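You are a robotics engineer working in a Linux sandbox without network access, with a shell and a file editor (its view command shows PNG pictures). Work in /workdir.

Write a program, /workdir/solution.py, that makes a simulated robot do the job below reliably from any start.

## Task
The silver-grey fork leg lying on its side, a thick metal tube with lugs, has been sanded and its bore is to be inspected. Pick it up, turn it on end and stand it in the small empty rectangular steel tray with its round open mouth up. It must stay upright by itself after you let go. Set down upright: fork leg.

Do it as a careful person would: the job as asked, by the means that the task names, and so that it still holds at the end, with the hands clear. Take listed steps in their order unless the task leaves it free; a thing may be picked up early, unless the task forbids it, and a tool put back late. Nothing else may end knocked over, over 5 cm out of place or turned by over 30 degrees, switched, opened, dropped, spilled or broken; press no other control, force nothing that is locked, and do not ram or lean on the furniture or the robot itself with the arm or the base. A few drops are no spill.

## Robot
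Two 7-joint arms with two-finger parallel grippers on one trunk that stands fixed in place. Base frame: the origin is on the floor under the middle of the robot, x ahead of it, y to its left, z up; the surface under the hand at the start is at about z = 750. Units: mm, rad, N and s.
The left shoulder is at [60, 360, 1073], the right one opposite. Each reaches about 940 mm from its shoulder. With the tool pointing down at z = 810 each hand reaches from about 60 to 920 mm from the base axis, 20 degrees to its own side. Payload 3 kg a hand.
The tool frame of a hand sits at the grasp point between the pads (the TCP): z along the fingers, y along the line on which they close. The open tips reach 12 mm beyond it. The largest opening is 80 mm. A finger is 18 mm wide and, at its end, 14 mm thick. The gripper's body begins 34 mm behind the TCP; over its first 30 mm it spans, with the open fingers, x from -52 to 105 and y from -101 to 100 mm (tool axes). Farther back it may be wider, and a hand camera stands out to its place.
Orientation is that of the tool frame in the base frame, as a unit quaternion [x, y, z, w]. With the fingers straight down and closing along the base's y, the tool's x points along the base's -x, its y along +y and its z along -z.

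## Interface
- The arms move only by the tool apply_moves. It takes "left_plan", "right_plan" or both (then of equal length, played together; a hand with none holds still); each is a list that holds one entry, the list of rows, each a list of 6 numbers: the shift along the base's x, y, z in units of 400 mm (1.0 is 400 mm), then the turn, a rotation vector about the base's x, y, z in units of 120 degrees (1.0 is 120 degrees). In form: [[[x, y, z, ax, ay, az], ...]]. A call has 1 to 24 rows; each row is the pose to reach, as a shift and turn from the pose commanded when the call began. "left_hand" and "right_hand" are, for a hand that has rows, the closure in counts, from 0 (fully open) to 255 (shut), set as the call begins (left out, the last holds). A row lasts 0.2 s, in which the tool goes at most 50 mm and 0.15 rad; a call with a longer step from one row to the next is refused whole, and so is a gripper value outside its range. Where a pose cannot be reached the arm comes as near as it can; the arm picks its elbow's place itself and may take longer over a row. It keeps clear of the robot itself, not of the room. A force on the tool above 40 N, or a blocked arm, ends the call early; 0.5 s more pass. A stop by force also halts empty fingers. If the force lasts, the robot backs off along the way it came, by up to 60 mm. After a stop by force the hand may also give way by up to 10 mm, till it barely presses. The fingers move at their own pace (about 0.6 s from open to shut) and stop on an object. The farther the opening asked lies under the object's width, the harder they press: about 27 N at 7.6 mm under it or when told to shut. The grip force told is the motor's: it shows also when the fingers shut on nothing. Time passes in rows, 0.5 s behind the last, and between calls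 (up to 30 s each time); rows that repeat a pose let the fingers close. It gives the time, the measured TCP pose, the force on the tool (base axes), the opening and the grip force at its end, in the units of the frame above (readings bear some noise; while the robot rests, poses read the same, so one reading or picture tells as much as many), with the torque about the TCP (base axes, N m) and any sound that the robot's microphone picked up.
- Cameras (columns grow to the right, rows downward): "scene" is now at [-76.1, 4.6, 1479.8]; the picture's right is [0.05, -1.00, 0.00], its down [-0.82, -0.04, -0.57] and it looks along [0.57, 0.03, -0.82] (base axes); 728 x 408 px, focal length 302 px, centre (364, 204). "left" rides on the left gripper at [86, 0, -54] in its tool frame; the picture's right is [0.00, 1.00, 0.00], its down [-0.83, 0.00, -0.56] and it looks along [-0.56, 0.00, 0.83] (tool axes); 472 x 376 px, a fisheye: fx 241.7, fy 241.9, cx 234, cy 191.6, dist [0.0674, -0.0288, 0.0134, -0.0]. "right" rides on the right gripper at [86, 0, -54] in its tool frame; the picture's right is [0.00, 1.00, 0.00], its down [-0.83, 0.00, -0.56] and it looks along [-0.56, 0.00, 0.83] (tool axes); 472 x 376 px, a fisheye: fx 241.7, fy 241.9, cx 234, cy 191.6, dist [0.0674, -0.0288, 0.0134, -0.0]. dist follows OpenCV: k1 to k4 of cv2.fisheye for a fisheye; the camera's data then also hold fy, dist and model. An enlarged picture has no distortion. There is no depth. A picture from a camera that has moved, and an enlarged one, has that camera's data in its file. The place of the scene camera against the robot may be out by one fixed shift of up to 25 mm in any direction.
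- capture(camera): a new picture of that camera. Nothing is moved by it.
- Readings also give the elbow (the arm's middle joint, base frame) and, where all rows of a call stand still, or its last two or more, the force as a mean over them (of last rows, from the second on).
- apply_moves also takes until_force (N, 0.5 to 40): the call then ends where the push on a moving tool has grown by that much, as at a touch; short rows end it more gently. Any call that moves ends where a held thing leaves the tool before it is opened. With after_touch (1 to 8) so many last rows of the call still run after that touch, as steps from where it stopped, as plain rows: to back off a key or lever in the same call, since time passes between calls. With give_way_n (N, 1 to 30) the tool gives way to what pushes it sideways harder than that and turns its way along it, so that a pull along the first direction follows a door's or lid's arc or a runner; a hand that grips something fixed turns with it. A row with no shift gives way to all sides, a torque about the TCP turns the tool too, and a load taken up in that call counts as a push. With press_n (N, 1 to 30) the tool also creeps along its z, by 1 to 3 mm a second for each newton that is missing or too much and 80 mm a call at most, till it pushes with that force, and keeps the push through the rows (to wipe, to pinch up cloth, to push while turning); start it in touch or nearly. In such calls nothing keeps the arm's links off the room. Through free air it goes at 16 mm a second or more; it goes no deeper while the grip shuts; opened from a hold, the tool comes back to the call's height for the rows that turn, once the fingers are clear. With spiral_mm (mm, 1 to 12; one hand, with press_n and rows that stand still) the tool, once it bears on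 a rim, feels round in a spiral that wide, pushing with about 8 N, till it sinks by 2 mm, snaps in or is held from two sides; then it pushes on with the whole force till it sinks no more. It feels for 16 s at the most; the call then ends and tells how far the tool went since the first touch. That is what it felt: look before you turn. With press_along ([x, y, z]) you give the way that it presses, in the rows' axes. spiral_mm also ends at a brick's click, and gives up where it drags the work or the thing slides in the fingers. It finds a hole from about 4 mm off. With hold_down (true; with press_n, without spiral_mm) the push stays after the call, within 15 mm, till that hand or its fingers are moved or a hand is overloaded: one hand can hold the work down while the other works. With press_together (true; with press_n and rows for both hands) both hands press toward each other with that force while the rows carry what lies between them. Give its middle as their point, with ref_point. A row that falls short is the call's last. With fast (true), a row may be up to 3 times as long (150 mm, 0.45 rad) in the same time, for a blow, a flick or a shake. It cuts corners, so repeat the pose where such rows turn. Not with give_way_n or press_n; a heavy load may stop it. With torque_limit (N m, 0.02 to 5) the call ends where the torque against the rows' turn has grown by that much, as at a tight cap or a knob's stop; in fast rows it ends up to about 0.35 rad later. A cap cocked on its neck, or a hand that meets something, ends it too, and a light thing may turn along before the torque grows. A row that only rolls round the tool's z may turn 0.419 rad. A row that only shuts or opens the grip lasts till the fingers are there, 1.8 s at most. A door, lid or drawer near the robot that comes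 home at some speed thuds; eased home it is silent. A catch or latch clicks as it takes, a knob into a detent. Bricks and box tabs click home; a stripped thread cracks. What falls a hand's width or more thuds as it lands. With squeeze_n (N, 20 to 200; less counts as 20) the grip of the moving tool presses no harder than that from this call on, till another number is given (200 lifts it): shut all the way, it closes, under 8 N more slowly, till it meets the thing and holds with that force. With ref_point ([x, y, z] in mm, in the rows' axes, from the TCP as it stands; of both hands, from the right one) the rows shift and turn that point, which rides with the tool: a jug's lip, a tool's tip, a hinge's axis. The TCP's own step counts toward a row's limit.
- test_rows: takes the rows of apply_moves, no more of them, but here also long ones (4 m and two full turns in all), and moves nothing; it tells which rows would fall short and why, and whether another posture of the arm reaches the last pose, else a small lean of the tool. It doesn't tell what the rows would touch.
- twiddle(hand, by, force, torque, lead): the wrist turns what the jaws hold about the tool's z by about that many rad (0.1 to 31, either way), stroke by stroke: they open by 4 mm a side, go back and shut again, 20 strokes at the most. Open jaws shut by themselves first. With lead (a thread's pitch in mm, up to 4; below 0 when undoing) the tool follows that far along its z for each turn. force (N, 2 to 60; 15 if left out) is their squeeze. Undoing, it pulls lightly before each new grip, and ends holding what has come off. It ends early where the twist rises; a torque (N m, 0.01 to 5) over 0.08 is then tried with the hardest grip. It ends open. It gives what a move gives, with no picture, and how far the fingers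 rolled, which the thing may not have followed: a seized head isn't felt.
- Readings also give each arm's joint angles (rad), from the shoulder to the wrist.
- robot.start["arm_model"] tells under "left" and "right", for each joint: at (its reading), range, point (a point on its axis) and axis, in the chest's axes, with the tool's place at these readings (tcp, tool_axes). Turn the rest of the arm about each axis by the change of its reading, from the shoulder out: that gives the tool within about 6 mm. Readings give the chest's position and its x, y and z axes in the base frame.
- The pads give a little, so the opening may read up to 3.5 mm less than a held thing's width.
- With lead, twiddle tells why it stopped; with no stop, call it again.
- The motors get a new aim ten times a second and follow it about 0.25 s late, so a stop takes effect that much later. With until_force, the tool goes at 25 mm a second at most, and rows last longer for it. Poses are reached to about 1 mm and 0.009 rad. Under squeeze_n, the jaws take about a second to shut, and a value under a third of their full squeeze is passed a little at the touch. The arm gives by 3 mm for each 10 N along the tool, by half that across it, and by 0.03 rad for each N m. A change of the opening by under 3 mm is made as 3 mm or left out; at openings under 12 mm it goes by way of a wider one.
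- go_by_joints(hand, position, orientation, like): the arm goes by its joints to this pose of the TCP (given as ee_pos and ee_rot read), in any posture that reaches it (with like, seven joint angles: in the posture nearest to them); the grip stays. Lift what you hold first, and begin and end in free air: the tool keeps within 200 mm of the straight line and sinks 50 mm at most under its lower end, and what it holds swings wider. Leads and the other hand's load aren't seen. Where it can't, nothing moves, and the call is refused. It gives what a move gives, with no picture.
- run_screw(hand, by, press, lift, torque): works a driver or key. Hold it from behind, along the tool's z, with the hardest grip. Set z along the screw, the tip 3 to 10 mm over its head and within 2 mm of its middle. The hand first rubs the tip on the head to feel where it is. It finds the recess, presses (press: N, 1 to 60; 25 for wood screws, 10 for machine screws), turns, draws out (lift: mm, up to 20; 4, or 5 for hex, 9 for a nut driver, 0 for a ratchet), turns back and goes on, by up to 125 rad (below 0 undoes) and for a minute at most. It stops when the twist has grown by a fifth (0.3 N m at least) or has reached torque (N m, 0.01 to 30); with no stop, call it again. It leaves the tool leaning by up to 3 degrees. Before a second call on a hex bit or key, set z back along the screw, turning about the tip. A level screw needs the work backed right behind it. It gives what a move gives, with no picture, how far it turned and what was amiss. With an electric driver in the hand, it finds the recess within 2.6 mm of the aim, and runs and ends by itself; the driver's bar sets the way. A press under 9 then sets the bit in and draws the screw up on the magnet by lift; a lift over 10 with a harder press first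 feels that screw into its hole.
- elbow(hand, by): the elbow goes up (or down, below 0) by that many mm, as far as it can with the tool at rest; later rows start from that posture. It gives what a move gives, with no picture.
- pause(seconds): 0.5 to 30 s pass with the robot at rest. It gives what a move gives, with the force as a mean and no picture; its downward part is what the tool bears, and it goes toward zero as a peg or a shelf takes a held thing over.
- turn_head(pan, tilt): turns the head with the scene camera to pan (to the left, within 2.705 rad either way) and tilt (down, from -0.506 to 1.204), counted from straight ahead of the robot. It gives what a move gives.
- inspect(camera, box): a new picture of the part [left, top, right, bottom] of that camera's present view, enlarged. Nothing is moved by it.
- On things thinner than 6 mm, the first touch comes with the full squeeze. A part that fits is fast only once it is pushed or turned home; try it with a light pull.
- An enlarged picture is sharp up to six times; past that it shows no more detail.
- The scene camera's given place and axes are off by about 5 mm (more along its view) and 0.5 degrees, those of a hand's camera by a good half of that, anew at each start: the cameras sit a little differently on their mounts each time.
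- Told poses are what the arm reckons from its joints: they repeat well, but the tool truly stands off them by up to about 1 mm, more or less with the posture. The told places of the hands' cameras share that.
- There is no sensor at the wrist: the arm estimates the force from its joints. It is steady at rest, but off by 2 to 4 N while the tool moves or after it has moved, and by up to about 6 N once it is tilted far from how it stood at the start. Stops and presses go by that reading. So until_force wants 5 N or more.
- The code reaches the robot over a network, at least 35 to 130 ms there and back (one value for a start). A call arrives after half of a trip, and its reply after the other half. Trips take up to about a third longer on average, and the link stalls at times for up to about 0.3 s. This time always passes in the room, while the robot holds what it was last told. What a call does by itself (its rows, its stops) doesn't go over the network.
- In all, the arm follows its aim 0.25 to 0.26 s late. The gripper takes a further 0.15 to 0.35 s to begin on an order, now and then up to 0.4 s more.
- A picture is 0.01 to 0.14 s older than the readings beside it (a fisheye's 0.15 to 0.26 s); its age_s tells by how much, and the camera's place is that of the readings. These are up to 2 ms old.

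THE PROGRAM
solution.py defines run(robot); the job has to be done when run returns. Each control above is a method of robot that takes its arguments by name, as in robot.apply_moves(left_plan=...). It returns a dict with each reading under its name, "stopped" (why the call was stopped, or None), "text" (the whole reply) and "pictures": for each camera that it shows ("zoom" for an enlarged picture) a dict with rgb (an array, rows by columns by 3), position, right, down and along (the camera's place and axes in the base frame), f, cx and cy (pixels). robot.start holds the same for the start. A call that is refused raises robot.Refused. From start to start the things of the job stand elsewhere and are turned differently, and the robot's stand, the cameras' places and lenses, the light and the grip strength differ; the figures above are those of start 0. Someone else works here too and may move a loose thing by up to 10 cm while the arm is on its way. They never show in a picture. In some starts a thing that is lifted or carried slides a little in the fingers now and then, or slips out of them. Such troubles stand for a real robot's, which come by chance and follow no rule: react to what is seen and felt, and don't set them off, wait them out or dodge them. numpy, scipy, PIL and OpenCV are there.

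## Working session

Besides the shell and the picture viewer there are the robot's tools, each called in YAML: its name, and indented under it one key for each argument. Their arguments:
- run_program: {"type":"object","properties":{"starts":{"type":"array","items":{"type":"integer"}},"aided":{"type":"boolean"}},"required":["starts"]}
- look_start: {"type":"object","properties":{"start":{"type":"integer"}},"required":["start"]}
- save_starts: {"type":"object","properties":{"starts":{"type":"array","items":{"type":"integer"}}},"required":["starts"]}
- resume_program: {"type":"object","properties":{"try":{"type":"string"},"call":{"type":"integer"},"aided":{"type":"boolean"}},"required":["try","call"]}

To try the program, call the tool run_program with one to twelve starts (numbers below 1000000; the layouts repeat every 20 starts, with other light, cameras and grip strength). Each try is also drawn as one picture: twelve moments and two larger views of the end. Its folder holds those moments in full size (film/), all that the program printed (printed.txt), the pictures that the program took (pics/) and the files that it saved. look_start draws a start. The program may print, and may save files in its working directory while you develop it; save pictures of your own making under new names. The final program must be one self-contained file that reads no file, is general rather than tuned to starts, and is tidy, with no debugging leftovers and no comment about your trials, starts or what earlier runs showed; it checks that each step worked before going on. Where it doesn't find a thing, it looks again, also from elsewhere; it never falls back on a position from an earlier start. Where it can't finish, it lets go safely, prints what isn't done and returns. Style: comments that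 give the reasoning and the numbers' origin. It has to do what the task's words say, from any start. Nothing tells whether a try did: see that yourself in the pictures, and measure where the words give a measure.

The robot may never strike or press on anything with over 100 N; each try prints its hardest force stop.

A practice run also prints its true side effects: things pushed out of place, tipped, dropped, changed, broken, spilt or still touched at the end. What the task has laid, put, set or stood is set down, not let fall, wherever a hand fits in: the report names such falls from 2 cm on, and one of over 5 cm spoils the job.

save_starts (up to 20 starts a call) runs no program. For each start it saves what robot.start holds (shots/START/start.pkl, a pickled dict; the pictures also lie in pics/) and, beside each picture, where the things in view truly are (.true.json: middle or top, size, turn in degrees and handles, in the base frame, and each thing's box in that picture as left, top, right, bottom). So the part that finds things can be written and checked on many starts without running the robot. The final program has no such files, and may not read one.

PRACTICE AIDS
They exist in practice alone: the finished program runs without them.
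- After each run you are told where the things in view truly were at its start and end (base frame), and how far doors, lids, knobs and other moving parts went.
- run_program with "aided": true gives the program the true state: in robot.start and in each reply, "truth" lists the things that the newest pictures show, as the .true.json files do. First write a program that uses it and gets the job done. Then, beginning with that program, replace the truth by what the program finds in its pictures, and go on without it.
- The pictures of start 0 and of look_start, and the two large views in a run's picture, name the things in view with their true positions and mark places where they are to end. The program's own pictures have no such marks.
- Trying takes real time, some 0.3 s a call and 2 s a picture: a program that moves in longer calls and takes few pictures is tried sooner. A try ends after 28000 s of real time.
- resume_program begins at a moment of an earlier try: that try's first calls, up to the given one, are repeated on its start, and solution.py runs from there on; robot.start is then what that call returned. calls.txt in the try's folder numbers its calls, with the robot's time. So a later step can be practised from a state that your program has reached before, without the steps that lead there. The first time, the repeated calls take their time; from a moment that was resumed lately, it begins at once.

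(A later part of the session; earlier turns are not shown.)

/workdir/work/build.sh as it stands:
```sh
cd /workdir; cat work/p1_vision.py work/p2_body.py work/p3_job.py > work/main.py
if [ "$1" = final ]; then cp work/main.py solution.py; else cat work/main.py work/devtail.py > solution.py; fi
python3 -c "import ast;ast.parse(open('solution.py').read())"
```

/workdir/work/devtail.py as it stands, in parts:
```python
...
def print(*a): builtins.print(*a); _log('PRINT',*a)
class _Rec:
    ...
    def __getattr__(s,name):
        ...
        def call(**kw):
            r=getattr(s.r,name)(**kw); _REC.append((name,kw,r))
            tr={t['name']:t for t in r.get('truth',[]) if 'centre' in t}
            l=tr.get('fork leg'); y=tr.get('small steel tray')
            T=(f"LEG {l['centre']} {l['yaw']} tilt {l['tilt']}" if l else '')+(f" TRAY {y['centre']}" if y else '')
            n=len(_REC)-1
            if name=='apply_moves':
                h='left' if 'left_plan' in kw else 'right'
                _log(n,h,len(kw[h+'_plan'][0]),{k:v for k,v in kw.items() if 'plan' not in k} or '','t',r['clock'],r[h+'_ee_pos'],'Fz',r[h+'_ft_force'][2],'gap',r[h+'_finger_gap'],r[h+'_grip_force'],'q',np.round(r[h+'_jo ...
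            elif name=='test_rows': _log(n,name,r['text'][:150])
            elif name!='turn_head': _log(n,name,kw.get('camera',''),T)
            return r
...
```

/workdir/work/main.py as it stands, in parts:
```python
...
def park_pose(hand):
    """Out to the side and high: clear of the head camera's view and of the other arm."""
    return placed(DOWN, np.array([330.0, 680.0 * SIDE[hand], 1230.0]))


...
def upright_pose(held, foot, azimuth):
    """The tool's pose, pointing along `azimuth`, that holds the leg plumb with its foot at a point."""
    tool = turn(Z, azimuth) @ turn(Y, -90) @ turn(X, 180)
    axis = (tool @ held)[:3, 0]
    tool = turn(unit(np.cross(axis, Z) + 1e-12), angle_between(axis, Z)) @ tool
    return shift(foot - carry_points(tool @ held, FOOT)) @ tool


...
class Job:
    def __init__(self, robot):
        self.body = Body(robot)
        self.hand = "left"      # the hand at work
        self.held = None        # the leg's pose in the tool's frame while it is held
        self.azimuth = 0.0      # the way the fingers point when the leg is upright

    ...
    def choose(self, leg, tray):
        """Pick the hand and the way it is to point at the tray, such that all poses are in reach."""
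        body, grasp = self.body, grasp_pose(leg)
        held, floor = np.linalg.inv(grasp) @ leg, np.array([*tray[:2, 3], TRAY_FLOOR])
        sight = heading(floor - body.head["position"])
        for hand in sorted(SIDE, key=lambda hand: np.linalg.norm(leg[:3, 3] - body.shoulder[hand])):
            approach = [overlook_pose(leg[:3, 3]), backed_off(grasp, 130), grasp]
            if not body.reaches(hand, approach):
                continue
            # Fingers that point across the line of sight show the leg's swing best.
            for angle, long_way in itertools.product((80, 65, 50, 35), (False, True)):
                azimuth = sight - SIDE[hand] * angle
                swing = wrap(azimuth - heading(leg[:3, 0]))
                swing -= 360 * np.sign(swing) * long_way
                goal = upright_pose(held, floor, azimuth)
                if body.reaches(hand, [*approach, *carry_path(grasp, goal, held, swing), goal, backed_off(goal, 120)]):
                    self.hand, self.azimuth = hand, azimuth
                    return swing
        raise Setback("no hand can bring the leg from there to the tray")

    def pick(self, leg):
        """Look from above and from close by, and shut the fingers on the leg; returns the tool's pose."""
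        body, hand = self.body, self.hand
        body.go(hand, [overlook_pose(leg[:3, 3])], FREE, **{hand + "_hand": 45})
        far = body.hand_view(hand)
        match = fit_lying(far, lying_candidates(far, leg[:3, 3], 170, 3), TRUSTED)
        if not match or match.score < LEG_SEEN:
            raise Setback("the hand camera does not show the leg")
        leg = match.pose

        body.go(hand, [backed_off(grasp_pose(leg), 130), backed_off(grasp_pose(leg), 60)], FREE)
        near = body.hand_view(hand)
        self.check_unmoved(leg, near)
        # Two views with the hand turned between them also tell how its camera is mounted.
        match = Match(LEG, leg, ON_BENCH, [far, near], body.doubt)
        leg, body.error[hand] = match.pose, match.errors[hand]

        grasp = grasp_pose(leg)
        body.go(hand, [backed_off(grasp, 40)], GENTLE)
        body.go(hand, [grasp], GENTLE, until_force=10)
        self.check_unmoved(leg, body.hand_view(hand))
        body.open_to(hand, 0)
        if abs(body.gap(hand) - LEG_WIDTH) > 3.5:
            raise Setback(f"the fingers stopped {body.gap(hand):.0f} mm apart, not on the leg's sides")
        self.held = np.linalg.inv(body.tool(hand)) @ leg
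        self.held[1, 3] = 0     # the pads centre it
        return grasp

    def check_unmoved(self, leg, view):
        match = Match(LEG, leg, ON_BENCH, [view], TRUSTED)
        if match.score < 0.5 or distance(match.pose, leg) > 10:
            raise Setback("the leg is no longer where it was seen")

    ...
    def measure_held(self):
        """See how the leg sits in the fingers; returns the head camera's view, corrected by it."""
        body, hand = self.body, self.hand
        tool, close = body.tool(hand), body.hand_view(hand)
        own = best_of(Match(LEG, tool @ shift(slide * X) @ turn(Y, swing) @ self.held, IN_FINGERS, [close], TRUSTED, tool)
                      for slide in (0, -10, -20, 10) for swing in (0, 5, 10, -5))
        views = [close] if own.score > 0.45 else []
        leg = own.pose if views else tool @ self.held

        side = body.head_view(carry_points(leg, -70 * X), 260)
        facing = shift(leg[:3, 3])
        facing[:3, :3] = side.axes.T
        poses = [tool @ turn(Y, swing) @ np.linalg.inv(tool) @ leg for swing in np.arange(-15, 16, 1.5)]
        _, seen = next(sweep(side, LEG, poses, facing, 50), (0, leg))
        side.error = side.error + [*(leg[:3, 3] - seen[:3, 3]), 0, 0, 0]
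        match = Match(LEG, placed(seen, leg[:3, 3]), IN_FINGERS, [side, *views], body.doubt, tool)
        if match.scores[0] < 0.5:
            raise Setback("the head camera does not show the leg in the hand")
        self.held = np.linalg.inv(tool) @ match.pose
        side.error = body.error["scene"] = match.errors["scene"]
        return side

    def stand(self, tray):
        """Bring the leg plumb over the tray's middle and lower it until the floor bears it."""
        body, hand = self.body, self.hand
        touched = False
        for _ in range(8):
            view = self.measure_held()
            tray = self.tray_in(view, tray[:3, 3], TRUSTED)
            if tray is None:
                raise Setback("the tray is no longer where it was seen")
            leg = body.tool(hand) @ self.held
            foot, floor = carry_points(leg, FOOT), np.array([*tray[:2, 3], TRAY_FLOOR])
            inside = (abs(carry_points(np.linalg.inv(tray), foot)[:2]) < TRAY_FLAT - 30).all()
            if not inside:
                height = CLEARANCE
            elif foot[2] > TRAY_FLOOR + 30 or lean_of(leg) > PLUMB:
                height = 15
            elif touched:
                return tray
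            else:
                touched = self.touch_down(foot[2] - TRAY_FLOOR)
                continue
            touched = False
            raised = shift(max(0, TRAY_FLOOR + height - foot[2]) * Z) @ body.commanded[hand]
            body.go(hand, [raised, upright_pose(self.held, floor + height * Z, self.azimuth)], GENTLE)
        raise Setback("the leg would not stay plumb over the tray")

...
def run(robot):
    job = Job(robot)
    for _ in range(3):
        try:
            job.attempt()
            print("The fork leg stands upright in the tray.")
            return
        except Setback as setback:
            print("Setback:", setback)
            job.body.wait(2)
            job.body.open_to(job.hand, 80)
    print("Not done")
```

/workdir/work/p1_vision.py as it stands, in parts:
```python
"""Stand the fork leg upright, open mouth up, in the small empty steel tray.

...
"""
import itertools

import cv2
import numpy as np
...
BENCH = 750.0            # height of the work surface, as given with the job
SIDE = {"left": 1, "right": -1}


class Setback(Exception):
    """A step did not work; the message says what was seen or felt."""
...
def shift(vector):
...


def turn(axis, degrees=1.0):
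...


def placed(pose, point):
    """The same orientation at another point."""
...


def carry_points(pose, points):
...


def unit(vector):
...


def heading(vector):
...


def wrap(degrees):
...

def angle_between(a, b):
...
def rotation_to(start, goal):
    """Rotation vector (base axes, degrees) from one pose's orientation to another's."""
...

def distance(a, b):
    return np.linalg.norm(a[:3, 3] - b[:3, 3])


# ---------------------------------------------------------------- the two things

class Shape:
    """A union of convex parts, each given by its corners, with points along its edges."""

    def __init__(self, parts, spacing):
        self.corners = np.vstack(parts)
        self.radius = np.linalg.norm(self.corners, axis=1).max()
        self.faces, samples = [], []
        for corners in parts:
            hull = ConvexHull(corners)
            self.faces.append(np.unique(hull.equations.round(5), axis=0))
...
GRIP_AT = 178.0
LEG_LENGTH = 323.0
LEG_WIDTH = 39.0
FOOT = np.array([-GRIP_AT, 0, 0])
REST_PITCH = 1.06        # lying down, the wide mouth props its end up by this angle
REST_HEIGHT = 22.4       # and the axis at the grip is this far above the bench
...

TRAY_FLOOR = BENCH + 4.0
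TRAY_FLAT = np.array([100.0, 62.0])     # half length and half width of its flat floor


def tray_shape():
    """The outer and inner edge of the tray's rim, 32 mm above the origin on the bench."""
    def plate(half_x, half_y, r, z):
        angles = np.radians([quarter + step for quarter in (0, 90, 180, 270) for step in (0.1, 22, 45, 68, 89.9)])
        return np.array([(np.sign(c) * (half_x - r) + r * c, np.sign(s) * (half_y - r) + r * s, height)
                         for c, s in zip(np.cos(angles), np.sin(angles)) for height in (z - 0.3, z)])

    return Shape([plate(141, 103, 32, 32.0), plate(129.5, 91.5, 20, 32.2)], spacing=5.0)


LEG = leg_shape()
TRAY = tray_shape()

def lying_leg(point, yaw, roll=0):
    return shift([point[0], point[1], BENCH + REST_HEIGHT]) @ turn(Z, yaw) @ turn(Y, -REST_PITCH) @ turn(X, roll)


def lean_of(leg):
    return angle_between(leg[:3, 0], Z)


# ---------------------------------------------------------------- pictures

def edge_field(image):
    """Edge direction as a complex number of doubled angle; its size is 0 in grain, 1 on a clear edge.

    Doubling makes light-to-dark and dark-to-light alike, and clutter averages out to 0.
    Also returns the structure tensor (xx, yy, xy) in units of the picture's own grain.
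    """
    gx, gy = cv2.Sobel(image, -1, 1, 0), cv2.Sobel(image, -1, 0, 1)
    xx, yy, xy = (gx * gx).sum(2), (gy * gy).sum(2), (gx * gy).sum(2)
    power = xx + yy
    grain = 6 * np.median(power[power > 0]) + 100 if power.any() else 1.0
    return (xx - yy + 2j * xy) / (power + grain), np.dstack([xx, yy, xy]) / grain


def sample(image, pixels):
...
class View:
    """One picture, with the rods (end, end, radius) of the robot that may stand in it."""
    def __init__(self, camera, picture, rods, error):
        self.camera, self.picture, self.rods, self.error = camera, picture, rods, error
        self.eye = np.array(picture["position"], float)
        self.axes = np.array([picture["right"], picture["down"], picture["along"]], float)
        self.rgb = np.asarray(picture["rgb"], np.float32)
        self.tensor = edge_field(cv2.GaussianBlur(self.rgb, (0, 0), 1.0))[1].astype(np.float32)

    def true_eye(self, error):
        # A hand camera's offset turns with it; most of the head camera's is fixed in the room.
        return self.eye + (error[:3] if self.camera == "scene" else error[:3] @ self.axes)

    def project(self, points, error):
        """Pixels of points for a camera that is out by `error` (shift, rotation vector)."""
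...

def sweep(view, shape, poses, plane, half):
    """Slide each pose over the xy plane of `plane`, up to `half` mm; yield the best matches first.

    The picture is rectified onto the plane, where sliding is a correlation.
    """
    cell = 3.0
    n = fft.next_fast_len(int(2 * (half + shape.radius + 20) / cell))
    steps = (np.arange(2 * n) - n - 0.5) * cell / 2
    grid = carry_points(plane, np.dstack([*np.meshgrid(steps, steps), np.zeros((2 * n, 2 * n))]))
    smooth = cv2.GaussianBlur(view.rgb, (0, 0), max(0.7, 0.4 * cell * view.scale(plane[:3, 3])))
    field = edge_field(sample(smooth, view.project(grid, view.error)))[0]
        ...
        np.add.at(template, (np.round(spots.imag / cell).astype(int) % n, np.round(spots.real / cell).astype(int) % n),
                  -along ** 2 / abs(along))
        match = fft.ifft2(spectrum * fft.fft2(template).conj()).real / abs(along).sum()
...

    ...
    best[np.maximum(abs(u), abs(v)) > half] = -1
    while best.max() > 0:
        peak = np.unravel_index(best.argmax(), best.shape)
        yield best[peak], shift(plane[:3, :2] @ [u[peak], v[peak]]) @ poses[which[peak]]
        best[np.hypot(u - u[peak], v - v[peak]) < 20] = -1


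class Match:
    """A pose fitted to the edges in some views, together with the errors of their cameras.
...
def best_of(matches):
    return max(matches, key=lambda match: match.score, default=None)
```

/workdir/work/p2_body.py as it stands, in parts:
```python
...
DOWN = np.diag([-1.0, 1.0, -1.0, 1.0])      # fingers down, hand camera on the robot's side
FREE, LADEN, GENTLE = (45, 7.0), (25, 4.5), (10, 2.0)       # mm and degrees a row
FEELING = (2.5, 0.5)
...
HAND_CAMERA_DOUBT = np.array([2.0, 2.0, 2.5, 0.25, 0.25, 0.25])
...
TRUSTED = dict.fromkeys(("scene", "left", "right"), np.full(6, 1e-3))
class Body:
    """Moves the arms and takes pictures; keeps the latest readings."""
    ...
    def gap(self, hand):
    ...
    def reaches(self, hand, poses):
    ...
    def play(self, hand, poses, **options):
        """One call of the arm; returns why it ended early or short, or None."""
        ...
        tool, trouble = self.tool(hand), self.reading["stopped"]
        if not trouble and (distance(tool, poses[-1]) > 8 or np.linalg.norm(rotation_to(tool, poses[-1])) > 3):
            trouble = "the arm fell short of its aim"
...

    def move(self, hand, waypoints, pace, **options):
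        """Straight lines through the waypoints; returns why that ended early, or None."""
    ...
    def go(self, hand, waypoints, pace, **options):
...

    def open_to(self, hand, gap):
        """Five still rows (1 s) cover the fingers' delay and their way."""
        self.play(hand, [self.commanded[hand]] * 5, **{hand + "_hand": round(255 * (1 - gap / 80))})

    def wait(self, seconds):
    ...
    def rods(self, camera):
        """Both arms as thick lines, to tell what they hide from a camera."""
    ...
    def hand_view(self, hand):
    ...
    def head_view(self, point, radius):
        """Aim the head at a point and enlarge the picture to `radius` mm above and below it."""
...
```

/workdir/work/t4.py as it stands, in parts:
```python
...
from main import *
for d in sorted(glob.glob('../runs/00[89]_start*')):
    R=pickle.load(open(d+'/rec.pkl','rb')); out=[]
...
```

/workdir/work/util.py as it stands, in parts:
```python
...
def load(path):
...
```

View /workdir/runs/008_start6/pics/005_zoom.png

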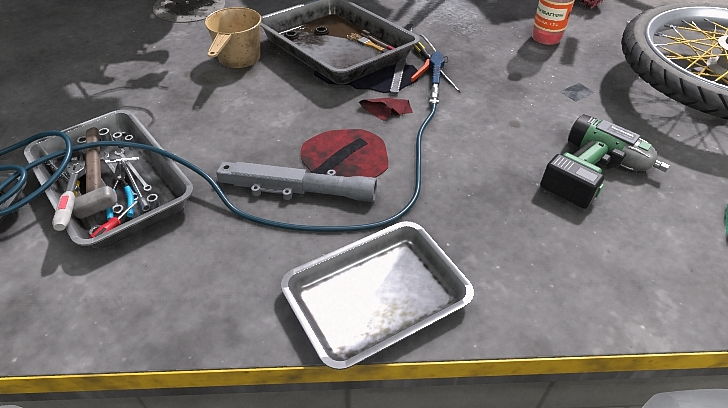

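```bash
cd /workdir/work && cp p1_vision.py p1_old.txt && cp p2_body.py p2_old.txt && cp p3_job.py p3_old.txt && python3 - <<'E'
s=open('p1_vision.py').read()
s=s.replace('''import itertools

import cv2''','''import copy
import itertools

import cv2''')
s=s.replace('''def distance(a, b):
    return np.linalg.norm(a[:3, 3] - b[:3, 3])
''','''def distance(a, b):
    return np.linalg.norm(a[:3, 3] - b[:3, 3])


def twist(a, b):
    return np.linalg.norm(rotation_to(a, b))


def backed_off(tool, way):
    return tool @ shift(-way * Z)


def raised_to(pose, height):
    return shift(max(0, height - pose[2, 3]) * Z) @ pose
''')
s=s.replace('''TRAY_FLOOR = BENCH + 4.0
''','''TRAY_FLOOR = BENCH + 4.0
TRAY_RIM = 32.0
''')
s=s.replace('''"""The outer and inner edge of the tray's rim, 32 mm above the origin on the bench."""''','''"""The outer and inner edge of the tray's rim as triangulated; the origin is on the bench."""''')
s=s.replace("plate(141, 103, 32, 32.0), plate(129.5, 91.5, 20, 32.2)","plate(141, 103, 32, TRAY_RIM), plate(129.5, 91.5, 20, TRAY_RIM + 0.2)")
a=s.index('def lying_leg('); b=s.index('# ---------------------------------------------------------------- pictures')
s=s[:a]+'''def lean_of(leg):
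    return angle_between(leg[:3, 0], Z)


def made_plumb(leg):
    """The turn about the origin that takes the leg's lean out."""
    return turn(unit(np.cross(leg[:3, 0], Z) + 1e-12), lean_of(leg))


def floor_of(tray):
    return np.array([*tray[:2, 3], TRAY_FLOOR])


def over_floor(leg, tray, margin):
    """Whether the middle of the leg's foot is `margin` inside the tray's flat floor."""
    return (abs(carry_points(np.linalg.inv(tray) @ leg, FOOT)[:2]) < TRAY_FLAT - margin).all()


'''+s[b:]
s=s.replace('''    def true_eye(self, error):''','''    def shifted(self, offset):
        """The same picture with the head camera taken to stand `offset` farther on."""
        view = copy.copy(self)
        view.error = self.error + [*offset, 0, 0, 0]
        return view

    def facing(self, point):
        """The plane through a point that is square to the line of sight."""
        plane = shift(point)
        plane[:3, :3] = self.axes.T
        return plane

    def true_eye(self, error):''')
s=s.replace('''def sweep(view, shape, poses, plane, half):
    """Slide each pose over the xy plane of `plane`, up to `half` mm; yield the best matches first.
''','''def sweep(view, shape, poses, plane, half, count):
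    """Slide each pose over the xy plane of `plane`, up to `half` mm; the best few as (score, pose).
''')
s=s.replace('''    while best.max() > 0:
        peak = np.unravel_index(best.argmax(), best.shape)
        yield best[peak], shift(plane[:3, :2] @ [u[peak], v[peak]]) @ poses[which[peak]]
        best[np.hypot(u - u[peak], v - v[peak]) < 20] = -1
''','''    peaks = []
    for _ in range(count):
        peak = np.unravel_index(best.argmax(), best.shape)
        peaks.append((best[peak], shift(plane[:3, :2] @ [u[peak], v[peak]]) @ poses[which[peak]]))
        best[np.hypot(u - u[peak], v - v[peak]) < 20] = -1
    return peaks
''')
s=s.replace("return max(matches, key=lambda match: match.score, default=None)","return max(matches, key=lambda match: match.score)")
open('p1_vision.py','w').write(s)
s=open('p2_body.py').read()
s=s.replace("np.linalg.norm(rotation_to(tool, poses[-1])) > 3","twist(tool, poses[-1]) > 3")
open('p2_body.py','w').write(s)
E
cat > p3_job.py <<'E'


# ---------------------------------------------------------------- finding things

# The share of a model's edges that a picture has to bear out.  Shadow and grey on grey take up
# to a third from a thing that is there; clutter that happens to line up gives half at most.
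# Less will do where the thing's place is known beforehand, as chance then has fewer draws.
LEG_SEEN, TRAY_SEEN, STILL_SEEN = 0.58, 0.7, 0.45

# How far a fit may move each guess: mm along, then degrees about x, y and z.
LYING = np.array([20, 20, 5, 5, 3, 10])
STANDING = np.array([1, 10, 10, 10, 2, 2])
IN_FINGERS = np.array([15, 0.7, 3, 3, 8, 0.5])      # it slides along the pads and swings about them
ON_BENCH = np.array([20, 20, 1, 0.3, 0.3, 10])

# Lift and pitch of a leg that lies flat, across the tray, or with either end on the tray's rim.
RESTS = [(0, 0), (TRAY_RIM, 0), (TRAY_RIM / 2, 8), (TRAY_RIM / 2, -8)]


def lying_candidates(view, point, half, count, rests=RESTS[:1]):
    plane = shift([point[0], point[1], BENCH + REST_HEIGHT])
    poses = [plane @ shift(lift * Z) @ turn(Z, yaw) @ turn(Y, -REST_PITCH - pitch)
             for lift, pitch in rests for yaw in range(0, 360, 3)]
    return sweep(view, LEG, poses, plane, half, count)


def lying_leg_near(view, point):
    """The leg's pose within 15 cm of a point, or None; tried end for end and on all four sides."""
    swapped = shift((LEG_LENGTH - 2 * GRIP_AT) * X) @ turn(Z, 180)
    match = best_of(Match(LEG, pose @ swap @ turn(X, roll), LYING, [view], TRUSTED)
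                    for _, pose in lying_candidates(view, point, 150, 3, RESTS)
                    for swap in (np.eye(4), swapped) for roll in (0, 90, 180, 270))
    return match.pose if match.score > LEG_SEEN else None


def standing_leg_near(view, leg):
    """The pose of the leg on its foot within 4 cm of the upright pose `leg`, or None."""
    leg = placed(made_plumb(leg) @ leg, np.array([*leg[:2, 3], TRAY_FLOOR + GRIP_AT]))
    guesses, eye = [leg], view.true_eye(view.error)
    for _, pose in sweep(view, LEG, [leg @ turn(X, roll) for roll in range(-45, 46, 15)], view.facing(leg[:3, 3]), 40, 3):
        sight = pose[:3, 3] - eye
        guesses.append(placed(pose, eye + sight * (leg[2, 3] - eye[2]) / sight[2]))
    match = best_of(Match(LEG, guess, STANDING, [view], TRUSTED) for guess in guesses)
    return match.pose if match.score > STILL_SEEN and lean_of(match.pose) < 3 else None


def tray_candidates(view, point, half, count):
    middle = shift([point[0], point[1], BENCH])
    return sweep(view, TRAY, [middle @ turn(Z, yaw) for yaw in range(0, 180, 3)], middle @ shift(TRAY_RIM * Z), half, count)


def tray_near(view, point):
    """The tray's pose within 15 cm of a point, or None."""
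    match = best_of(Match(TRAY, pose, ON_BENCH, [view], TRUSTED) for _, pose in tray_candidates(view, point, 150, 3))
    return match.pose if match.score > TRAY_SEEN else None


def floor_clutter(view, tray):
    x, y = np.meshgrid(*(np.arange(12 - half, half - 12, 3.0) for half in TRAY_FLAT))
    floor = carry_points(tray, np.dstack([x, y, np.full(x.shape, TRAY_FLOOR - BENCH)]))
    patch = sample(view.rgb, view.project(floor, view.error))
    return np.median(np.hypot(*np.gradient(np.log(patch + 20), axis=(0, 1))).max(2))


def empty_tray_near(view, point):
    tray = tray_near(view, point)
    return tray if tray is not None and floor_clutter(view, tray) < 0.1 else None


# ---------------------------------------------------------------- poses of the hand

CLEARANCE = TRAY_RIM + 20    # of the carried leg over the bench: low, in case it slips out
DROOP = 17.0                 # the leg can swing this far, foot down, before it meets the gripper
PLUMB = 1.2                  # lean at which the fingers may open, a quarter of the tipping angle
OPENING = 66.0               # 13 mm to spare on each side of the leg, and narrow among the clutter
FINGERTIPS = [(x, y * (OPENING / 2 + 14), 12) for x in (-9, 9) for y in (-1, 1)]


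def park_pose(hand):
    """Out to the side and high: clear of the head camera's view and of the other arm."""
    return placed(DOWN, np.array([330.0, 680.0 * SIDE[hand], 1230.0]))


def overlook_pose(point, way):
    """Fingers down, with the hand camera looking at the point from `way` mm."""
    return placed(DOWN, point + [86 - 0.56 * way, 0, 0.83 * way - 54])


def grasp_pose(leg, lean):
    """Fingers across the lying leg, the hand camera toward the mouth, so that it ends up on top."""
    along = leg[:3, 0]
    across = unit(np.cross(along, Z))
    pose = shift(leg[:3, 3])
    pose[:3, :3] = np.column_stack([along, across, np.cross(along, across)])
    pose = pose @ turn(X, lean)
    # The tips stay 5 mm off the bench, and a lug that points up 3 mm off the gripper's body.
    for_tips = BENCH + 5 - carry_points(pose, FINGERTIPS)[:, 2].min()
    for_body = -31 - carry_points(np.linalg.inv(pose) @ leg, LEG.corners)[:, 2].min()
    return backed_off(pose, max(0, for_tips, for_body))


def seated(leg, tool):
    """The leg in the tool's frame once the pads have centred it and lie flat on two of its sides."""
    held = np.linalg.inv(tool) @ leg
    return shift(held[:3, 3] * [1, 0, 1]) @ turn(X, 90 * round(heading(held[1:3, 1]) / 90))


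def azimuth_of(tool):
    """The way the fingers point once the hand has tipped the leg up about their closing line."""
    return heading(np.cross(Z, tool[:3, 1]))


def upright_pose(held, foot, azimuth):
    """The tool's pose, pointing along `azimuth`, that holds the leg plumb with its foot at a point."""
    tool = turn(Z, azimuth) @ turn(Y, -90) @ turn(X, 180)
    tool = made_plumb(tool @ held) @ tool
    return shift(foot - carry_points(tool @ held, FOOT)) @ tool


def carry_path(grasp, held, tray, swing):
    """From the lifted leg to the upright one over the tray, turning by `swing` about the vertical.

    A long swing is mostly made first, while the last wrist joint alone can make it.
    """
    goal = upright_pose(held, floor_of(tray), azimuth_of(grasp) + swing)
    tipping = rotation_to(grasp, turn(Z, -swing) @ goal)
    delay = max(0.0, 1 - 70 / max(abs(swing), 1))
    path = []
    for share in np.linspace(0, 1, 9):
        tipped = np.clip((share - delay) / (1 - delay), 0, 1)
        pose = turn(Z, swing * share) @ turn(tipping, tipped) @ grasp
        pose = placed(pose, grasp[:3, 3] + share * (goal[:3, 3] - grasp[:3, 3]))
        lowest = min(carry_points(pose @ turn(Y, droop) @ held, LEG.corners)[:, 2].min() for droop in (0, DROOP))
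        path.append(raised_to(shift((BENCH + CLEARANCE - lowest) * Z) @ pose, grasp[2, 3] + CLEARANCE))
    return path


# ---------------------------------------------------------------- the job

class Job:
    def __init__(self, robot):
        self.body = Body(robot)
        self.hand = "left"      # the hand at work
        self.tray = None        # the tray's pose as last seen
        self.held = None        # the leg's pose in the tool's frame while it is held
        self.path = []          # the way along which it is carried
        self.released = None    # its pose when it last left the fingers

    def attempt(self):
        self.park(self.hand)
        self.park(OTHER[self.hand])
        if self.released is not None and lean_of(self.released) < DROOP and self.stands():
            return
        leg = self.survey()
        self.pick(leg)
        self.carry()
        self.stand()
        self.let_go()
        self.body.wait(2)       # a leg that is going to topple does so within a second
        if not self.stands():
            raise Setback("the leg is not seen standing in the tray")

    # -- looking

    def park(self, hand):
        tool, park = self.body.commanded[hand], park_pose(hand)
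        if distance(tool, park) > 5:
            self.body.go(hand, [raised_to(tool, BENCH + 280), park], FREE)

    def bench_views(self):
        """Ever more views of the bench within reach, each with the patches to search in it."""
        def patches(y, offsets):
            return [(x, y + offset) for x in (700, 400) for offset in offsets]

        yield self.body.head_view(np.array([650.0, 0, BENCH]), 400), patches(0, (0, -300, 300))
        for y in (-450, 450):
            yield self.body.head_view(np.array([600.0, y, BENCH]), 350), patches(y, (-150, 150))
        for hand, side in SIDE.items():
            # From 600 mm the fingers pass over anything as tall as the leg on end.
            self.body.go(hand, [overlook_pose(np.array([700.0, 150 * side, BENCH]), 600)], FREE)
            view = self.body.hand_view(hand)
            self.park(hand)
            yield view, patches(150 * side, (-150, 150))

    def search(self, view, patches, candidates, confirm):
        """Take a closer look at the three most promising spots of a view."""
        spots = sorted((spot for patch in patches for spot in candidates(view, patch, 170, 2)), key=lambda spot: -spot[0])
        for _, pose in spots[:3]:
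            found = confirm(self.body.head_view(pose[:3, 3], 210) if view.camera == "scene" else view, pose[:3, 3])
            if found is not None:
                return found
        return None

    def survey(self):
        """Find the tray and return the lying leg's pose; the head camera may be out by some 30 mm."""
        leg = tray = None
        if self.tray is not None:       # once known, it need not be empty: the leg may have fallen in
            tray = tray_near(self.body.head_view(self.tray[:3, 3], 260), self.tray[:3, 3])
        for view, patches in self.bench_views():
            if tray is None:
                tray = self.search(view, patches, tray_candidates, empty_tray_near)
            if leg is None:
                leg = self.search(view, patches, lying_candidates, lying_leg_near)
            if tray is not None and leg is not None:
                self.tray = tray
                return leg
        raise Setback(f"the {'fork leg' if leg is None else 'empty tray'} was not found")

    # -- picking up

    def choose(self, leg, hands, overlook):
        """The hand, its lean and its swing about the vertical with which every pose is in reach.

        Best are fingers straight down, a short swing, and at the end fingers that point across
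        the head camera's line of sight, which shows it the leg's swing in the fingers.
        """
        sight = heading(floor_of(self.tray) - self.body.head["position"])
        options = []
        for hand, lean, across in itertools.product(hands, (0, 10, -10, 20, -20), (80, 60, 40)):
            short = wrap(sight - SIDE[hand] * across - heading(leg[:3, 0]))
            for swing in (short, short - np.copysign(360, short)):
                if abs(swing) < 300:    # the last joint has 330 degrees in all
                    options.append((15 * abs(lean) + abs(swing) - 2 * across, hand, lean, swing))
        for _, hand, lean, swing in sorted(options):
            grasp = grasp_pose(leg, lean)
            held = seated(leg, grasp)
            down = upright_pose(held, floor_of(self.tray), azimuth_of(grasp) + swing)
            poses = [overlook(lean), backed_off(grasp, 130), grasp, *carry_path(grasp, held, self.tray, swing), down]
            if self.body.reaches(hand, [*poses, backed_off(down, 120)]):
                return hand, lean, swing
        raise Setback("no hand can bring the leg from there to the tray")

    def pick(self, leg):
        """Look from above and from close by, as the leg may have been moved, and shut the fingers on it."""
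        body = self.body

        def overlook(lean):
            return overlook_pose(leg[:3, 3], 300 + 6 * abs(lean))

        hand, lean, _ = self.choose(leg, SIDE, overlook)
        self.hand = hand
        body.go(hand, [overlook(lean)], FREE, **body.closure(hand, OPENING))
        far = body.hand_view(hand)
        leg = lying_leg_near(far, leg[:3, 3])
        if leg is None:
            raise Setback("the hand camera does not show the leg")
        _, lean, swing = self.choose(leg, [hand], lambda lean: body.commanded[hand])

        body.go(hand, [backed_off(grasp_pose(leg, lean), way) for way in (130, 60)], FREE)
        near = self.check_unmoved(leg)
        # Two views with the hand turned between them also tell how its camera is mounted.
        match = Match(LEG, leg, LYING, [far, near], body.doubt)
        leg, body.error[hand] = match.pose, match.errors[hand]

        grasp = grasp_pose(leg, lean)
        body.go(hand, [backed_off(grasp, 40)], GENTLE)
        trouble = body.move(hand, [grasp], GENTLE, until_force=10)
        if distance(body.tool(hand), grasp) > 8:       # nearer than that, the pads still cover the axis
            raise Setback(f"the fingers did not get round the leg: {trouble}")
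        self.check_unmoved(leg)
        body.open_to(hand, 0)
        if not self.grips():
            raise Setback(f"the fingers stopped {body.gap(hand):.0f} mm apart, not on the leg's sides")
        self.held, self.released = seated(leg, body.tool(hand)), None
        self.path = carry_path(body.commanded[hand], self.held, self.tray, swing)

    def check_unmoved(self, leg):
        view = self.body.hand_view(self.hand)
        match = Match(LEG, leg, LYING, [view], TRUSTED)
        if match.score < STILL_SEEN or distance(match.pose, leg) > 10:
            raise Setback("the leg is no longer where it was seen")
        return view

    def grips(self):
        """The pads may read 3.5 mm less than the leg's width; across its corners it is 10 mm wider."""
        return -4 < self.body.gap(self.hand) - LEG_WIDTH < 10

    def check_grip(self):
        if not self.grips():
            raise Setback("the leg has slipped out of the fingers")

    def carry(self):
        self.body.go(self.hand, self.path[:1], GENTLE)
        self.check_grip()
        self.body.go(self.hand, self.path[1:], LADEN)

    # -- setting down

    def measure_held(self):
        """See how the leg sits in the fingers; returns the head camera's view, corrected by it."""
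        body, hand = self.body, self.hand
        self.check_grip()
        tool, close = body.tool(hand), body.hand_view(hand)
        unswung = seated(tool @ self.held, tool)
        guesses = [self.held] + [shift(slide * X) @ turn(Y, swing) @ unswung
                                 for slide in (0, -10, -20, 10) for swing in (0, 5, 10, 15, -5, -10)]
        own = best_of(Match(LEG, tool @ guess, IN_FINGERS, [close], TRUSTED, tool) for guess in guesses)
        views = [close] if own.score > STILL_SEEN else []
        leg = own.pose if views else tool @ self.held

        # The hand camera looks along the leg and reads its lean to a degree or two; the head camera
        # sees it from the side.  Whatever shift it sees against the hand is its own error.
        side = body.head_view(carry_points(leg, -70 * X), 260)
        swung = [placed(turn(tool[:3, 1], swing) @ leg, leg[:3, 3]) for swing in np.arange(-18, 19, 1.5)]
        spots = [leg] + [pose for _, pose in sweep(side, LEG, swung, side.facing(leg[:3, 3]), 50, 3)]
        match = best_of(Match(LEG, placed(spot, leg[:3, 3]), IN_FINGERS, [side.shifted(leg[:3, 3] - spot[:3, 3]), *views],
                              body.doubt, tool) for spot in spots)
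        if min(match.scores) > STILL_SEEN:
            leg = match.pose
            side.error = body.error["scene"] = match.errors["scene"]
        elif not views:
            raise Setback("neither camera shows the leg in the hand")
        self.held = np.linalg.inv(tool) @ leg
        return side

    def stand(self):
        """Bring the leg plumb over the tray's middle and lower it until the floor bears it."""
        body, hand = self.body, self.hand
        touched = False
        for _ in range(10):
            view = self.measure_held()
            tray = tray_near(view, self.tray[:3, 3])
            if tray is None:
                raise Setback("the tray is no longer where it was seen")
            self.tray, leg = tray, body.tool(hand) @ self.held
            height = carry_points(leg, FOOT)[2] - TRAY_FLOOR
            if not over_floor(leg, tray, 35):       # half the foot's diagonal, and 12 mm for errors
                self.hover(height, BENCH + CLEARANCE - TRAY_FLOOR)
            elif height > 25 or lean_of(leg) > PLUMB:
                self.hover(height, 15)
            elif not touched:
                touched = self.touch_down(height)
                continue
            else:
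                return
            touched = False
        raise Setback("the leg would not stay plumb on the tray's floor")

    def hover(self, height, goal):
        """From `height` to `goal` over the floor's middle, plumb, turning the hand only if reach asks it."""
        body, hand = self.body, self.hand
        tool = body.commanded[hand]
        lifted = shift(max(0, goal - height) * Z) @ tool
        for swing in (0, 15, -15, 30, -30, 45, -45):
            down = upright_pose(self.held, floor_of(self.tray), azimuth_of(tool) + swing)
            poses = [lifted, shift(goal * Z) @ down]
            if body.reaches(hand, [*poses, down, backed_off(down, 120)]):
                return body.go(hand, poses, GENTLE)
        raise Setback("the tray is out of this hand's reach")

    def touch_down(self, height):
        """Lower the leg until something takes its 7 N of weight; tells whether that is the floor.

        The force reading drifts by some newtons, so a stop that comes more than 4 mm early
        counts only if a second push gets no deeper.
        """
        body, hand = self.body, self.hand
        expected = body.tool(hand)[2, 3] - height
        bottom = shift(-(max(height, 0) + 12) * Z) @ body.commanded[hand]
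        for _ in range(3):
            before = body.tool(hand)[2, 3]
            stopped = body.move(hand, [bottom], FEELING, until_force=6)
            self.check_grip()
            now = body.tool(hand)[2, 3]
            if not stopped or now < expected + 4 or now > before - 2:
                return bool(stopped)
        return False

    def let_go(self):
        """Open, and draw the fingers straight back: slowly until their tips are past the lugs."""
        body, hand = self.body, self.hand
        self.released, self.held = body.tool(hand) @ self.held, None
        body.open_to(hand, 80)
        if body.gap(hand) < OPENING:
            raise Setback("the fingers did not open")
        body.go(hand, [backed_off(body.commanded[hand], 40)], GENTLE)
        body.go(hand, [backed_off(body.commanded[hand], 80)], LADEN)

    def stands(self):
        """Whether the head camera, or else a hand's, shows the leg on its foot in the tray."""
        body = self.body
        for camera in ("scene", self.hand, OTHER[self.hand]):
            view = body.head_view(carry_points(self.released, -70 * X), 260) if camera == "scene" else body.hand_view(camera)
            leg = standing_leg_near(view, self.released)
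            if leg is not None:
                tray = tray_near(view, self.tray[:3, 3])
                return over_floor(leg, self.tray if tray is None else tray, 0)
        return False

    # -- after a setback

    def withdraw(self):
        """Leave the leg lying safely and the hand empty and clear, whatever it was doing."""
        body, hand = self.body, self.hand
        body.wait(1)            # the fingers close up and a fallen leg comes to rest
        if self.held is not None:
            if self.grips():
                self.lay_back()
            else:
                self.released = body.tool(hand) @ self.held
            self.held = None
        if body.gap(hand) < OPENING - 5:
            body.open_to(hand, OPENING)
        if body.tool(hand)[2, 3] < BENCH + LEG_LENGTH:
            body.move(hand, [backed_off(body.commanded[hand], 80)], GENTLE)

    def lay_back(self):
        """Carry the leg back to the free place that it came from, and lower it until it is borne."""
        body, hand = self.body, self.hand
        tool = body.commanded[hand]
        nearest = int(np.argmin([distance(pose, tool) + 3 * twist(pose, tool) for pose in self.path]))
        body.move(hand, [raised_to(tool, self.path[nearest][2, 3]), *self.path[nearest::-1]], LADEN)
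        tool = body.commanded[hand]
        body.move(hand, [shift((BENCH + REST_HEIGHT - tool[2, 3]) * Z) @ tool], GENTLE, until_force=10)


def run(robot):
    job = Job(robot)
    for _ in range(6):
        try:
            job.attempt()
            print("The fork leg stands upright in the tray, mouth up.")
            return
        except (Setback, robot.Refused) as setback:
            print("Setback:", setback)
            job.withdraw()
    print("Not done: the fork leg has not been stood upright in the tray.")
E
python3 - <<'E'
s=open('/workdir/work/p2_body.py').read()
s=s.replace('''    def open_to(self, hand, gap):
        """Five still rows (1 s) cover the fingers' delay and their way."""
        self.play(hand, [self.commanded[hand]] * 5, **{hand + "_hand": round(255 * (1 - gap / 80))})
''','''    @staticmethod
    def closure(hand, gap):
        return {hand + "_hand": round(255 * (1 - gap / 80))}

    def open_to(self, hand, gap):
        """Five still rows (1 s) cover the fingers' delay and their way."""
        self.play(hand, [self.commanded[hand]] * 5, **self.closure(hand, gap))
''')
open('/workdir/work/p2_body.py','w').write(s)
s=open('/workdir/work/p1_vision.py').read()
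s=s.replace('''SIDE = {"left": 1, "right": -1}
''','''SIDE = {"left": 1, "right": -1}
OTHER = {"left": "right", "right": "left"}
''')
open('/workdir/work/p1_vision.py','w').write(s)
E
sh build.sh; cat > recs.py <<'E'
import pickle,glob
from main import *
class Fake:
    def __init__(s,st): s.start=st
def views(d):
    """(n, view, body-reading, truth) for each picture of a run"""
    R=pickle.load(open(d+'/rec.pkl','rb')); b=Body(Fake(R[0][2])); out={}
    for n,(name,kw,r) in enumerate(R):
        if 'left_ee_pos' in r: b.reading=r
        if name in('capture','inspect'):
            cam=kw['camera']; p=r['pictures']['zoom' if name=='inspect' else cam]
            tr={t['name']:t for t in r.get('truth',[]) if 'centre' in t}
            out[n]=(View(cam,p,b.rods(cam),np.zeros(6)),{h:b.tool(h) for h in SIDE},tr)
    return out
E
cat > t5.py <<'E'
from recs import *
import main,time
from multiprocessing import Pool
def one(d):
    V=views(d); ks=sorted(V); wide,zt,zl,far,near=[V[k] for k in ks[:5]]
    L=np.array(near[2]['fork leg']['centre']); T=np.array(zt[2].get('small steel tray',far[2].get('small steel tray',{'centre':None}))['centre'])
    S=[]
    def bo(ms):
        ms=list(ms); m=max(ms,key=lambda m:m.score); o=[x.score for x in ms if distance(x.pose,m.pose)>8 or twist(x.pose,m.pose)>6]
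        S.append(f'{m.score:.2f}/{max(o,default=0):.2f}'); return m
    main.best_of=bo
    t=time.time()
    tc=sorted((s for x in(700,400) for y in(0,-300,300) for s in tray_candidates(wide[0],(x,y),170,2)),key=lambda s:-s[0])
    tray=tray_near(zt[0],tc[0][1][:3,3]); cl=floor_clutter(zt[0],tray)
    a=lying_leg_near(zl[0],L); b=lying_leg_near(far[0],a[:3,3])
    m=Match(LEG,b,LYING,[far[0],near[0]],{'left':HAND_CAMERA_DOUBT})
    e=lambda p:(carry_points(p,[-16.5,0,0])-L).round().astype(int)
    # absent things
    up=placed(turn(Y,-90),floor_of(tray)+GRIP_AT*Z); standing_leg_near(zt[0],up)
    tray_near(zl[0],L+[60,0,0]); tray_near(wide[0],L+[0,380,0]); tray_near(wide[0],L+[330,0,0]); lying_leg_near(wide[0],L+[0,380,0]);lying_leg_near(zt[0],tray[:3,3]-[60,0,0])
    return f"{d[12:]} {S[:3]} clut {cl:.3f} {e(a)} {e(b)} {e(m.pose)} lean {lean_of(m.pose):.1f} roll {np.degrees(np.arcsin(m.pose[2,1])):.1f} absent {[s[:4] for s in S[3:]]} {time.time()-t:.0f}s"
if __name__=='__main__':
    for r in Pool(4).map(one,sorted(glob.glob('../runs/00[89]_start*'))): print(r.replace("'",""))
E
nproc; OMP_NUM_THREADS=1 OPENBLAS_NUM_THREADS=1 python3 t5.py
```

```text
2
start1 [0.91/0.72, 0.86/0.74, 0.80/0.71] clut 0.004 [  5  -4 -11] [-4  2  3] [-1 -1  3] lean 89.0 roll -0.2 absent [0.04, 0.34, 0.57, 0.49, 0.46, 0.42] 39s
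start2 [0.84/0.69, 0.81/0.64, 0.77/0.69] clut 0.011 [  4  -6 -17] [ 3  1 -1] [0 0 0] lean 89.2 roll -0.0 absent [0.02, 0.33, 0.63, 0.47, 0.43, 0.44] 37s
start3 [0.91/0.72, 0.85/0.76, 0.80/0.71] clut 0.003 [  5  -9 -12] [ 1  1 -5] [-1  1 -3] lean 88.8 roll 0.1 absent [0.01, 0.36, 0.62, 0.49, 0.45, 0.39] 38s
start4 [0.87/0.70, 0.84/0.77, 0.80/0.71] clut 0.005 [ -1  -8 -14] [ 6 -1 -3] [ 0  0 -3] lean 89.4 roll -0.9 absent [0.02, 0.36, 0.59, 0.50, 0.45, 0.42] 36s
start5 [0.97/0.64, 0.85/0.76, 0.79/0.70] clut 0.004 [-12   4  -2] [ 4 -3  4] [ 0 -1  4] lean 89.3 roll 0.2 absent [0.11, 0.35, 0.59, 0.49, 0.47, 0.43] 40s
start6 [0.87/0.68, 0.85/0.73, 0.78/0.69] clut 0.012 [-3  1 -9] [ 2  1 -1] [ 0 -1 -1] lean 89.2 roll 0.1 absent [0.09, 0.35, 0.60, 0.45, 0.45, 0.45] 35s
start7 [0.97/0.68, 0.86/0.75, 0.81/0.72] clut 0.003 [-3  3 -9] [ 1 -4  2] [ 1 -2  2] lean 89.2 roll 0.1 absent [0.04, 0.34, 0.58, 0.48, 0.46, 0.49] 35s
start8 [0.97/0.61, 0.84/0.75, 0.77/0.69] clut 0.009 [-6 -6 -6] [-3 -1  1] [ 0 -1  1] lean 89.1 roll 0.2 absent [0.17, 0.35, 0.57, 0.50, 0.46, 0.40] 39s
start10 [0.93/0.67, 0.85/0.75, 0.76/0.68] clut 0.006 [  3   7 -11] [-1 -2  0] [ 0 -1  0] lean 89.0 roll 0.1 absent [0.05, 0.35, 0.59, 0.49, 0.47, 0.47] 33s
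start11 [0.92/0.69, 0.86/0.76, 0.76/0.66] clut 0.014 [-4  3 -3] [-1 -3  8] [ 0 -3  8] lean 89.0 roll 0.3 absent [0.01, 0.49, 0.61, 0.49, 0.45, 0.46] 33s
start12 [0.95/0.64, 0.83/0.73, 0.78/0.70] clut 0.011 [ -1  -4 -10] [-1  3  1] [-1  0  2] lean 89.0 roll -0.2 absent [0.13, 0.33, 0.59, 0.48, 0.46, 0.44] 33s
start13 [0.87/0.68, 0.84/0.78, 0.77/0.69] clut 0.003 [ 10  -3 -13] [0 2 4] [0 0 4] lean 89.1 roll 0.2 absent [0.03, 0.34, 0.62, 0.47, 0.45, 0.46] 35s
start14 [0.96/0.66, 0.83/0.72, 0.79/0.68] clut 0.020 [ 2  4 -9] [ 3 -2 -6] [ 0 -1 -5] lean 89.0 roll 0.1 absent [0.09, 0.38, 0.55, 0.47, 0.43, 0.39] 33s
start15 [0.74/0.62, 0.81/0.68, 0.73/0.65] clut 0.032 [ -4  -2 -16] [ 1 -1  0] [0 0 0] lean 89.2 roll 0.1 absent [0.12, 0.38, 0.61, 0.46, 0.46, 0.36] 36s
start16 [0.79/0.72, 0.84/0.71, 0.79/0.69] clut 0.016 [ -3  -4 -14] [ 2 -1 -6] [ 0 -1 -6] lean 88.9 roll 0.2 absent [-0.0, 0.36, 0.61, 0.50, 0.44, 0.43] 30s
start17 [0.90/0.67, 0.85/0.75, 0.79/0.70] clut 0.006 [ -9  -4 -13] [-4  0 -1] [-1 -2 -2] lean 89.0 roll 0.1 absent [0.08, 0.38, 0.59, 0.47, 0.46, 0.46] 34s
start18 [0.95/0.63, 0.84/0.75, 0.77/0.70] clut 0.018 [ 4 -6  0] [ 2 -3  1] [-1 -1  2] lean 89.1 roll 0.0 absent [0.03, 0.33, 0.59, 0.46, 0.44, 0.47] 19s
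start19 [0.96/0.63, 0.83/0.65, 0.74/0.65] clut 0.003 [-14   2  -7] [-3  4 -1] [-1  0 -1] lean 88.9 roll -0.1 absent [0.15, 0.33, 0.61, 0.47, 0.43, 0.46] 18s
start9 [0.96/0.66, 0.86/0.76, 0.79/0.69] clut 0.010 [-10  -8   2] [0 0 3] [-1 -2  3] lean 88.9 roll 0.1 absent [0.10, 0.34, 0.59, 0.48, 0.45, 0.46] 19s
```

```bash
cd /workdir/work && python3 - <<'E'
s=open('p3_job.py').read()
s=s.replace('''        leg, body.error[hand] = match.pose, match.errors[hand]

        grasp''','''        leg, error = match.pose, match.errors[hand]
        # They cannot tell its height, but a leg that lies flat can: 9 mm is the most it is out by.
        drop = leg[2, 3] - BENCH - REST_HEIGHT
        if abs(drop) < 9 and abs(90 - lean_of(leg) - REST_PITCH) < 0.8:
            leg, error = shift(-drop * Z) @ leg, error - [*(drop * near.axes @ Z), 0, 0, 0]
        body.error[hand] = error

        grasp''')
s=s.replace("LEG_SEEN, TRAY_SEEN, STILL_SEEN = 0.58, 0.7, 0.45","SEEN, STILL_SEEN = 0.58, 0.45").replace("LEG_SEEN","SEEN").replace("TRAY_SEEN","SEEN")
open('p3_job.py','w').write(s)
E
sh build.sh; cat > t6.py <<'E'
from recs import *
import main,time
from multiprocessing import Pool
def one(d):
    V=views(d); ks=sorted(V); wide,zt,zl,far,near,at=[V[k] for k in ks[:6]]
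    L=np.array(near[2]['fork leg']['centre'])
    tt=tray_near(wide[0],L+[0,380,0]); cl=floor_clutter(wide[0],tt) if tt is not None else -1
    R=pickle.load(open(d+'/rec.pkl','rb'))
    job=Job(Fake(R[0][2])); b=job.body
    leg=Match(LEG,shift(L)@turn(Z,-103)@turn(Y,-1.06)@shift([16.5,0,0]),LYING,[far[0]],TRUSTED).pose
    m=Match(LEG,leg,LYING,[far[0],near[0]],b.doubt); leg,error=m.pose,m.errors['left']
    drop = leg[2, 3] - BENCH - REST_HEIGHT
    leg, error = shift(-drop * Z) @ leg, error - [*(drop * near[0].axes @ Z), 0, 0, 0]
    b.error['left']=error; job.held=seated(leg,at[1]['left']); out=[]
    S=[]
    def bo(ms):
        m=max(ms,key=lambda m:m.score); S.append(m); return m
    main.best_of=bo
    for kc,ksd in list(zip(ks[6::2],ks[7::2]))[:4]:
        c,sd=V[kc],V[ksd]
        if c[0].camera!='left' or sd[0].camera!='scene': break
        b.reading=R[kc][2] if 'left_ee_pos' in R[kc][2] else R[kc-1][2]
        def hv(h): c[0].error=b.error['left']; return c[0]
        def sv(*a): sd[0].error=b.error['scene']; return sd[0]
        b.hand_view=hv; b.head_view=sv; S.clear()
        v=job.measure_held(); p=b.tool('left')@job.held; t=sd[2]['fork leg']
        tr=tray_near(v,np.array(sd[2]['small steel tray']['centre']))
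        out.append(f"own {S[0].score:.2f} {lean_of(S[0].pose):.1f} j{np.round(S[1].scores,2)} {lean_of(p):.1f}/{t['tilt']} {(carry_points(p,[-16.5,0,0])-t['centre']).round().astype(int)} T{S[2].score:.2f}")
    return f"{d[12:]} cl {cl:.2f} "+' | '.join(out[:1]+out[-1:])
if __name__=='__main__':
    for r in Pool(2).map(one,[d for d in sorted(glob.glob('../runs/00[89]_start*')) if not d.endswith(('t2','t12'))]): print(r.replace("'",""))
E
OMP_NUM_THREADS=1 OPENBLAS_NUM_THREADS=1 python3 t6.py
```

```text
start1 cl -1.00 own 0.85 16.3 j[0.7  0.81] 16.3/17 [1 1 1] T0.84 | own 0.78 0.6 j[0.63 0.78] 0.5/1 [0 0 2] T0.78
start3 cl 0.22 own 0.59 1.0 j[0.52 0.58] 0.3/0 [-1 -2 -1] T0.84 | own 0.60 0.9 j[0.61 0.58] 0.1/0 [-2 -2 -1] T0.78
start4 cl 0.23 own 0.69 0.1 j[0.56 0.67] 0.7/0 [ 0  1 -1] T0.80 | own 0.71 0.8 j[0.61 0.67] 0.4/1 [0 1 0] T0.74
start5 cl 0.25 own 0.76 2.3 j[0.67 0.74] 3.0/3 [1 0 2] T0.83 | own 0.74 0.3 j[0.64 0.73] 0.2/0 [1 0 2] T0.84
start6 cl 0.23 own 0.64 1.7 j[0.62 0.64] 2.0/3 [2 0 1] T0.87 | own 0.67 0.4 j[0.64 0.67] 0.5/0 [1 0 1] T0.83
start7 cl 0.24 own 0.86 15.4 j[0.73 0.82] 15.4/16 [ 1 -3  4] T0.82 | own 0.81 1.1 j[0.65 0.81] 0.9/1 [ 1 -2  3] T0.86
start8 cl -1.00 own 0.70 0.1 j[0.65 0.7 ] 0.0/0 [0 2 1] T0.81 | own 0.71 0.7 j[0.65 0.71] 0.1/0 [0 1 1] T0.81
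start10 cl 0.25 own 0.70 6.1 j[0.61 0.7 ] 6.3/7 [0 0 1] T0.85 | own 0.72 0.1 j[0.61 0.71] 0.1/0 [0 1 1] T0.83
start11 cl 0.21 own 0.81 17.5 j[0.71 0.83] 17.5/18 [ 0 -1  2] T0.82 | own 0.73 0.7 j[0.64 0.72] 0.6/1 [ 0 -2  2] T0.78
start13 cl 0.18 own 0.67 0.5 j[0.67 0.67] 0.7/1 [2 1 1] T0.80 | own 0.67 1.5 j[0.66 0.65] 0.5/1 [2 1 1] T0.80
start14 cl -1.00 own 0.65 0.3 j[0.67 0.61] 1.1/1 [1 1 0] T0.84 | own 0.65 0.8 j[0.68 0.64] 0.6/1 [2 1 0] T0.83
start15 cl 0.19 own 0.55 0.3 j[0.64 0.55] 0.6/1 [1 0 1] T0.84 | own 0.57 0.8 j[0.65 0.56] 0.3/0 [0 0 1] T0.82
start16 cl 0.20 own 0.63 0.9 j[0.67 0.62] 0.4/0 [1 1 2] T0.76 | own 0.66 0.7 j[0.62 0.65] 0.7/0 [1 1 2] T0.82
start17 cl 0.22 own 0.66 5.2 j[0.69 0.66] 5.1/6 [-1  0  2] T0.86 | own 0.65 0.2 j[0.67 0.65] 0.3/0 [0 0 2] T0.85
start18 cl 0.22 own 0.67 1.1 j[0.68 0.65] 0.2/0 [0 0 1] T0.83 | own 0.71 1.1 j[0.67 0.68] 0.3/0 [0 1 1] T0.79
start19 cl 0.22 own 0.80 14.4 j[0.69 0.79] 13.6/13 [0 1 1] T0.83 | own 0.69 0.2 j[0.64 0.71] 0.9/1 [0 0 2] T0.84
start9 cl 0.25 own 0.69 0.1 j[0.67 0.68] 0.1/0 [ 0 -1  2] T0.82 | own 0.73 0.8 j[0.63 0.73] 0.2/0 [1 0 2] T0.87
```

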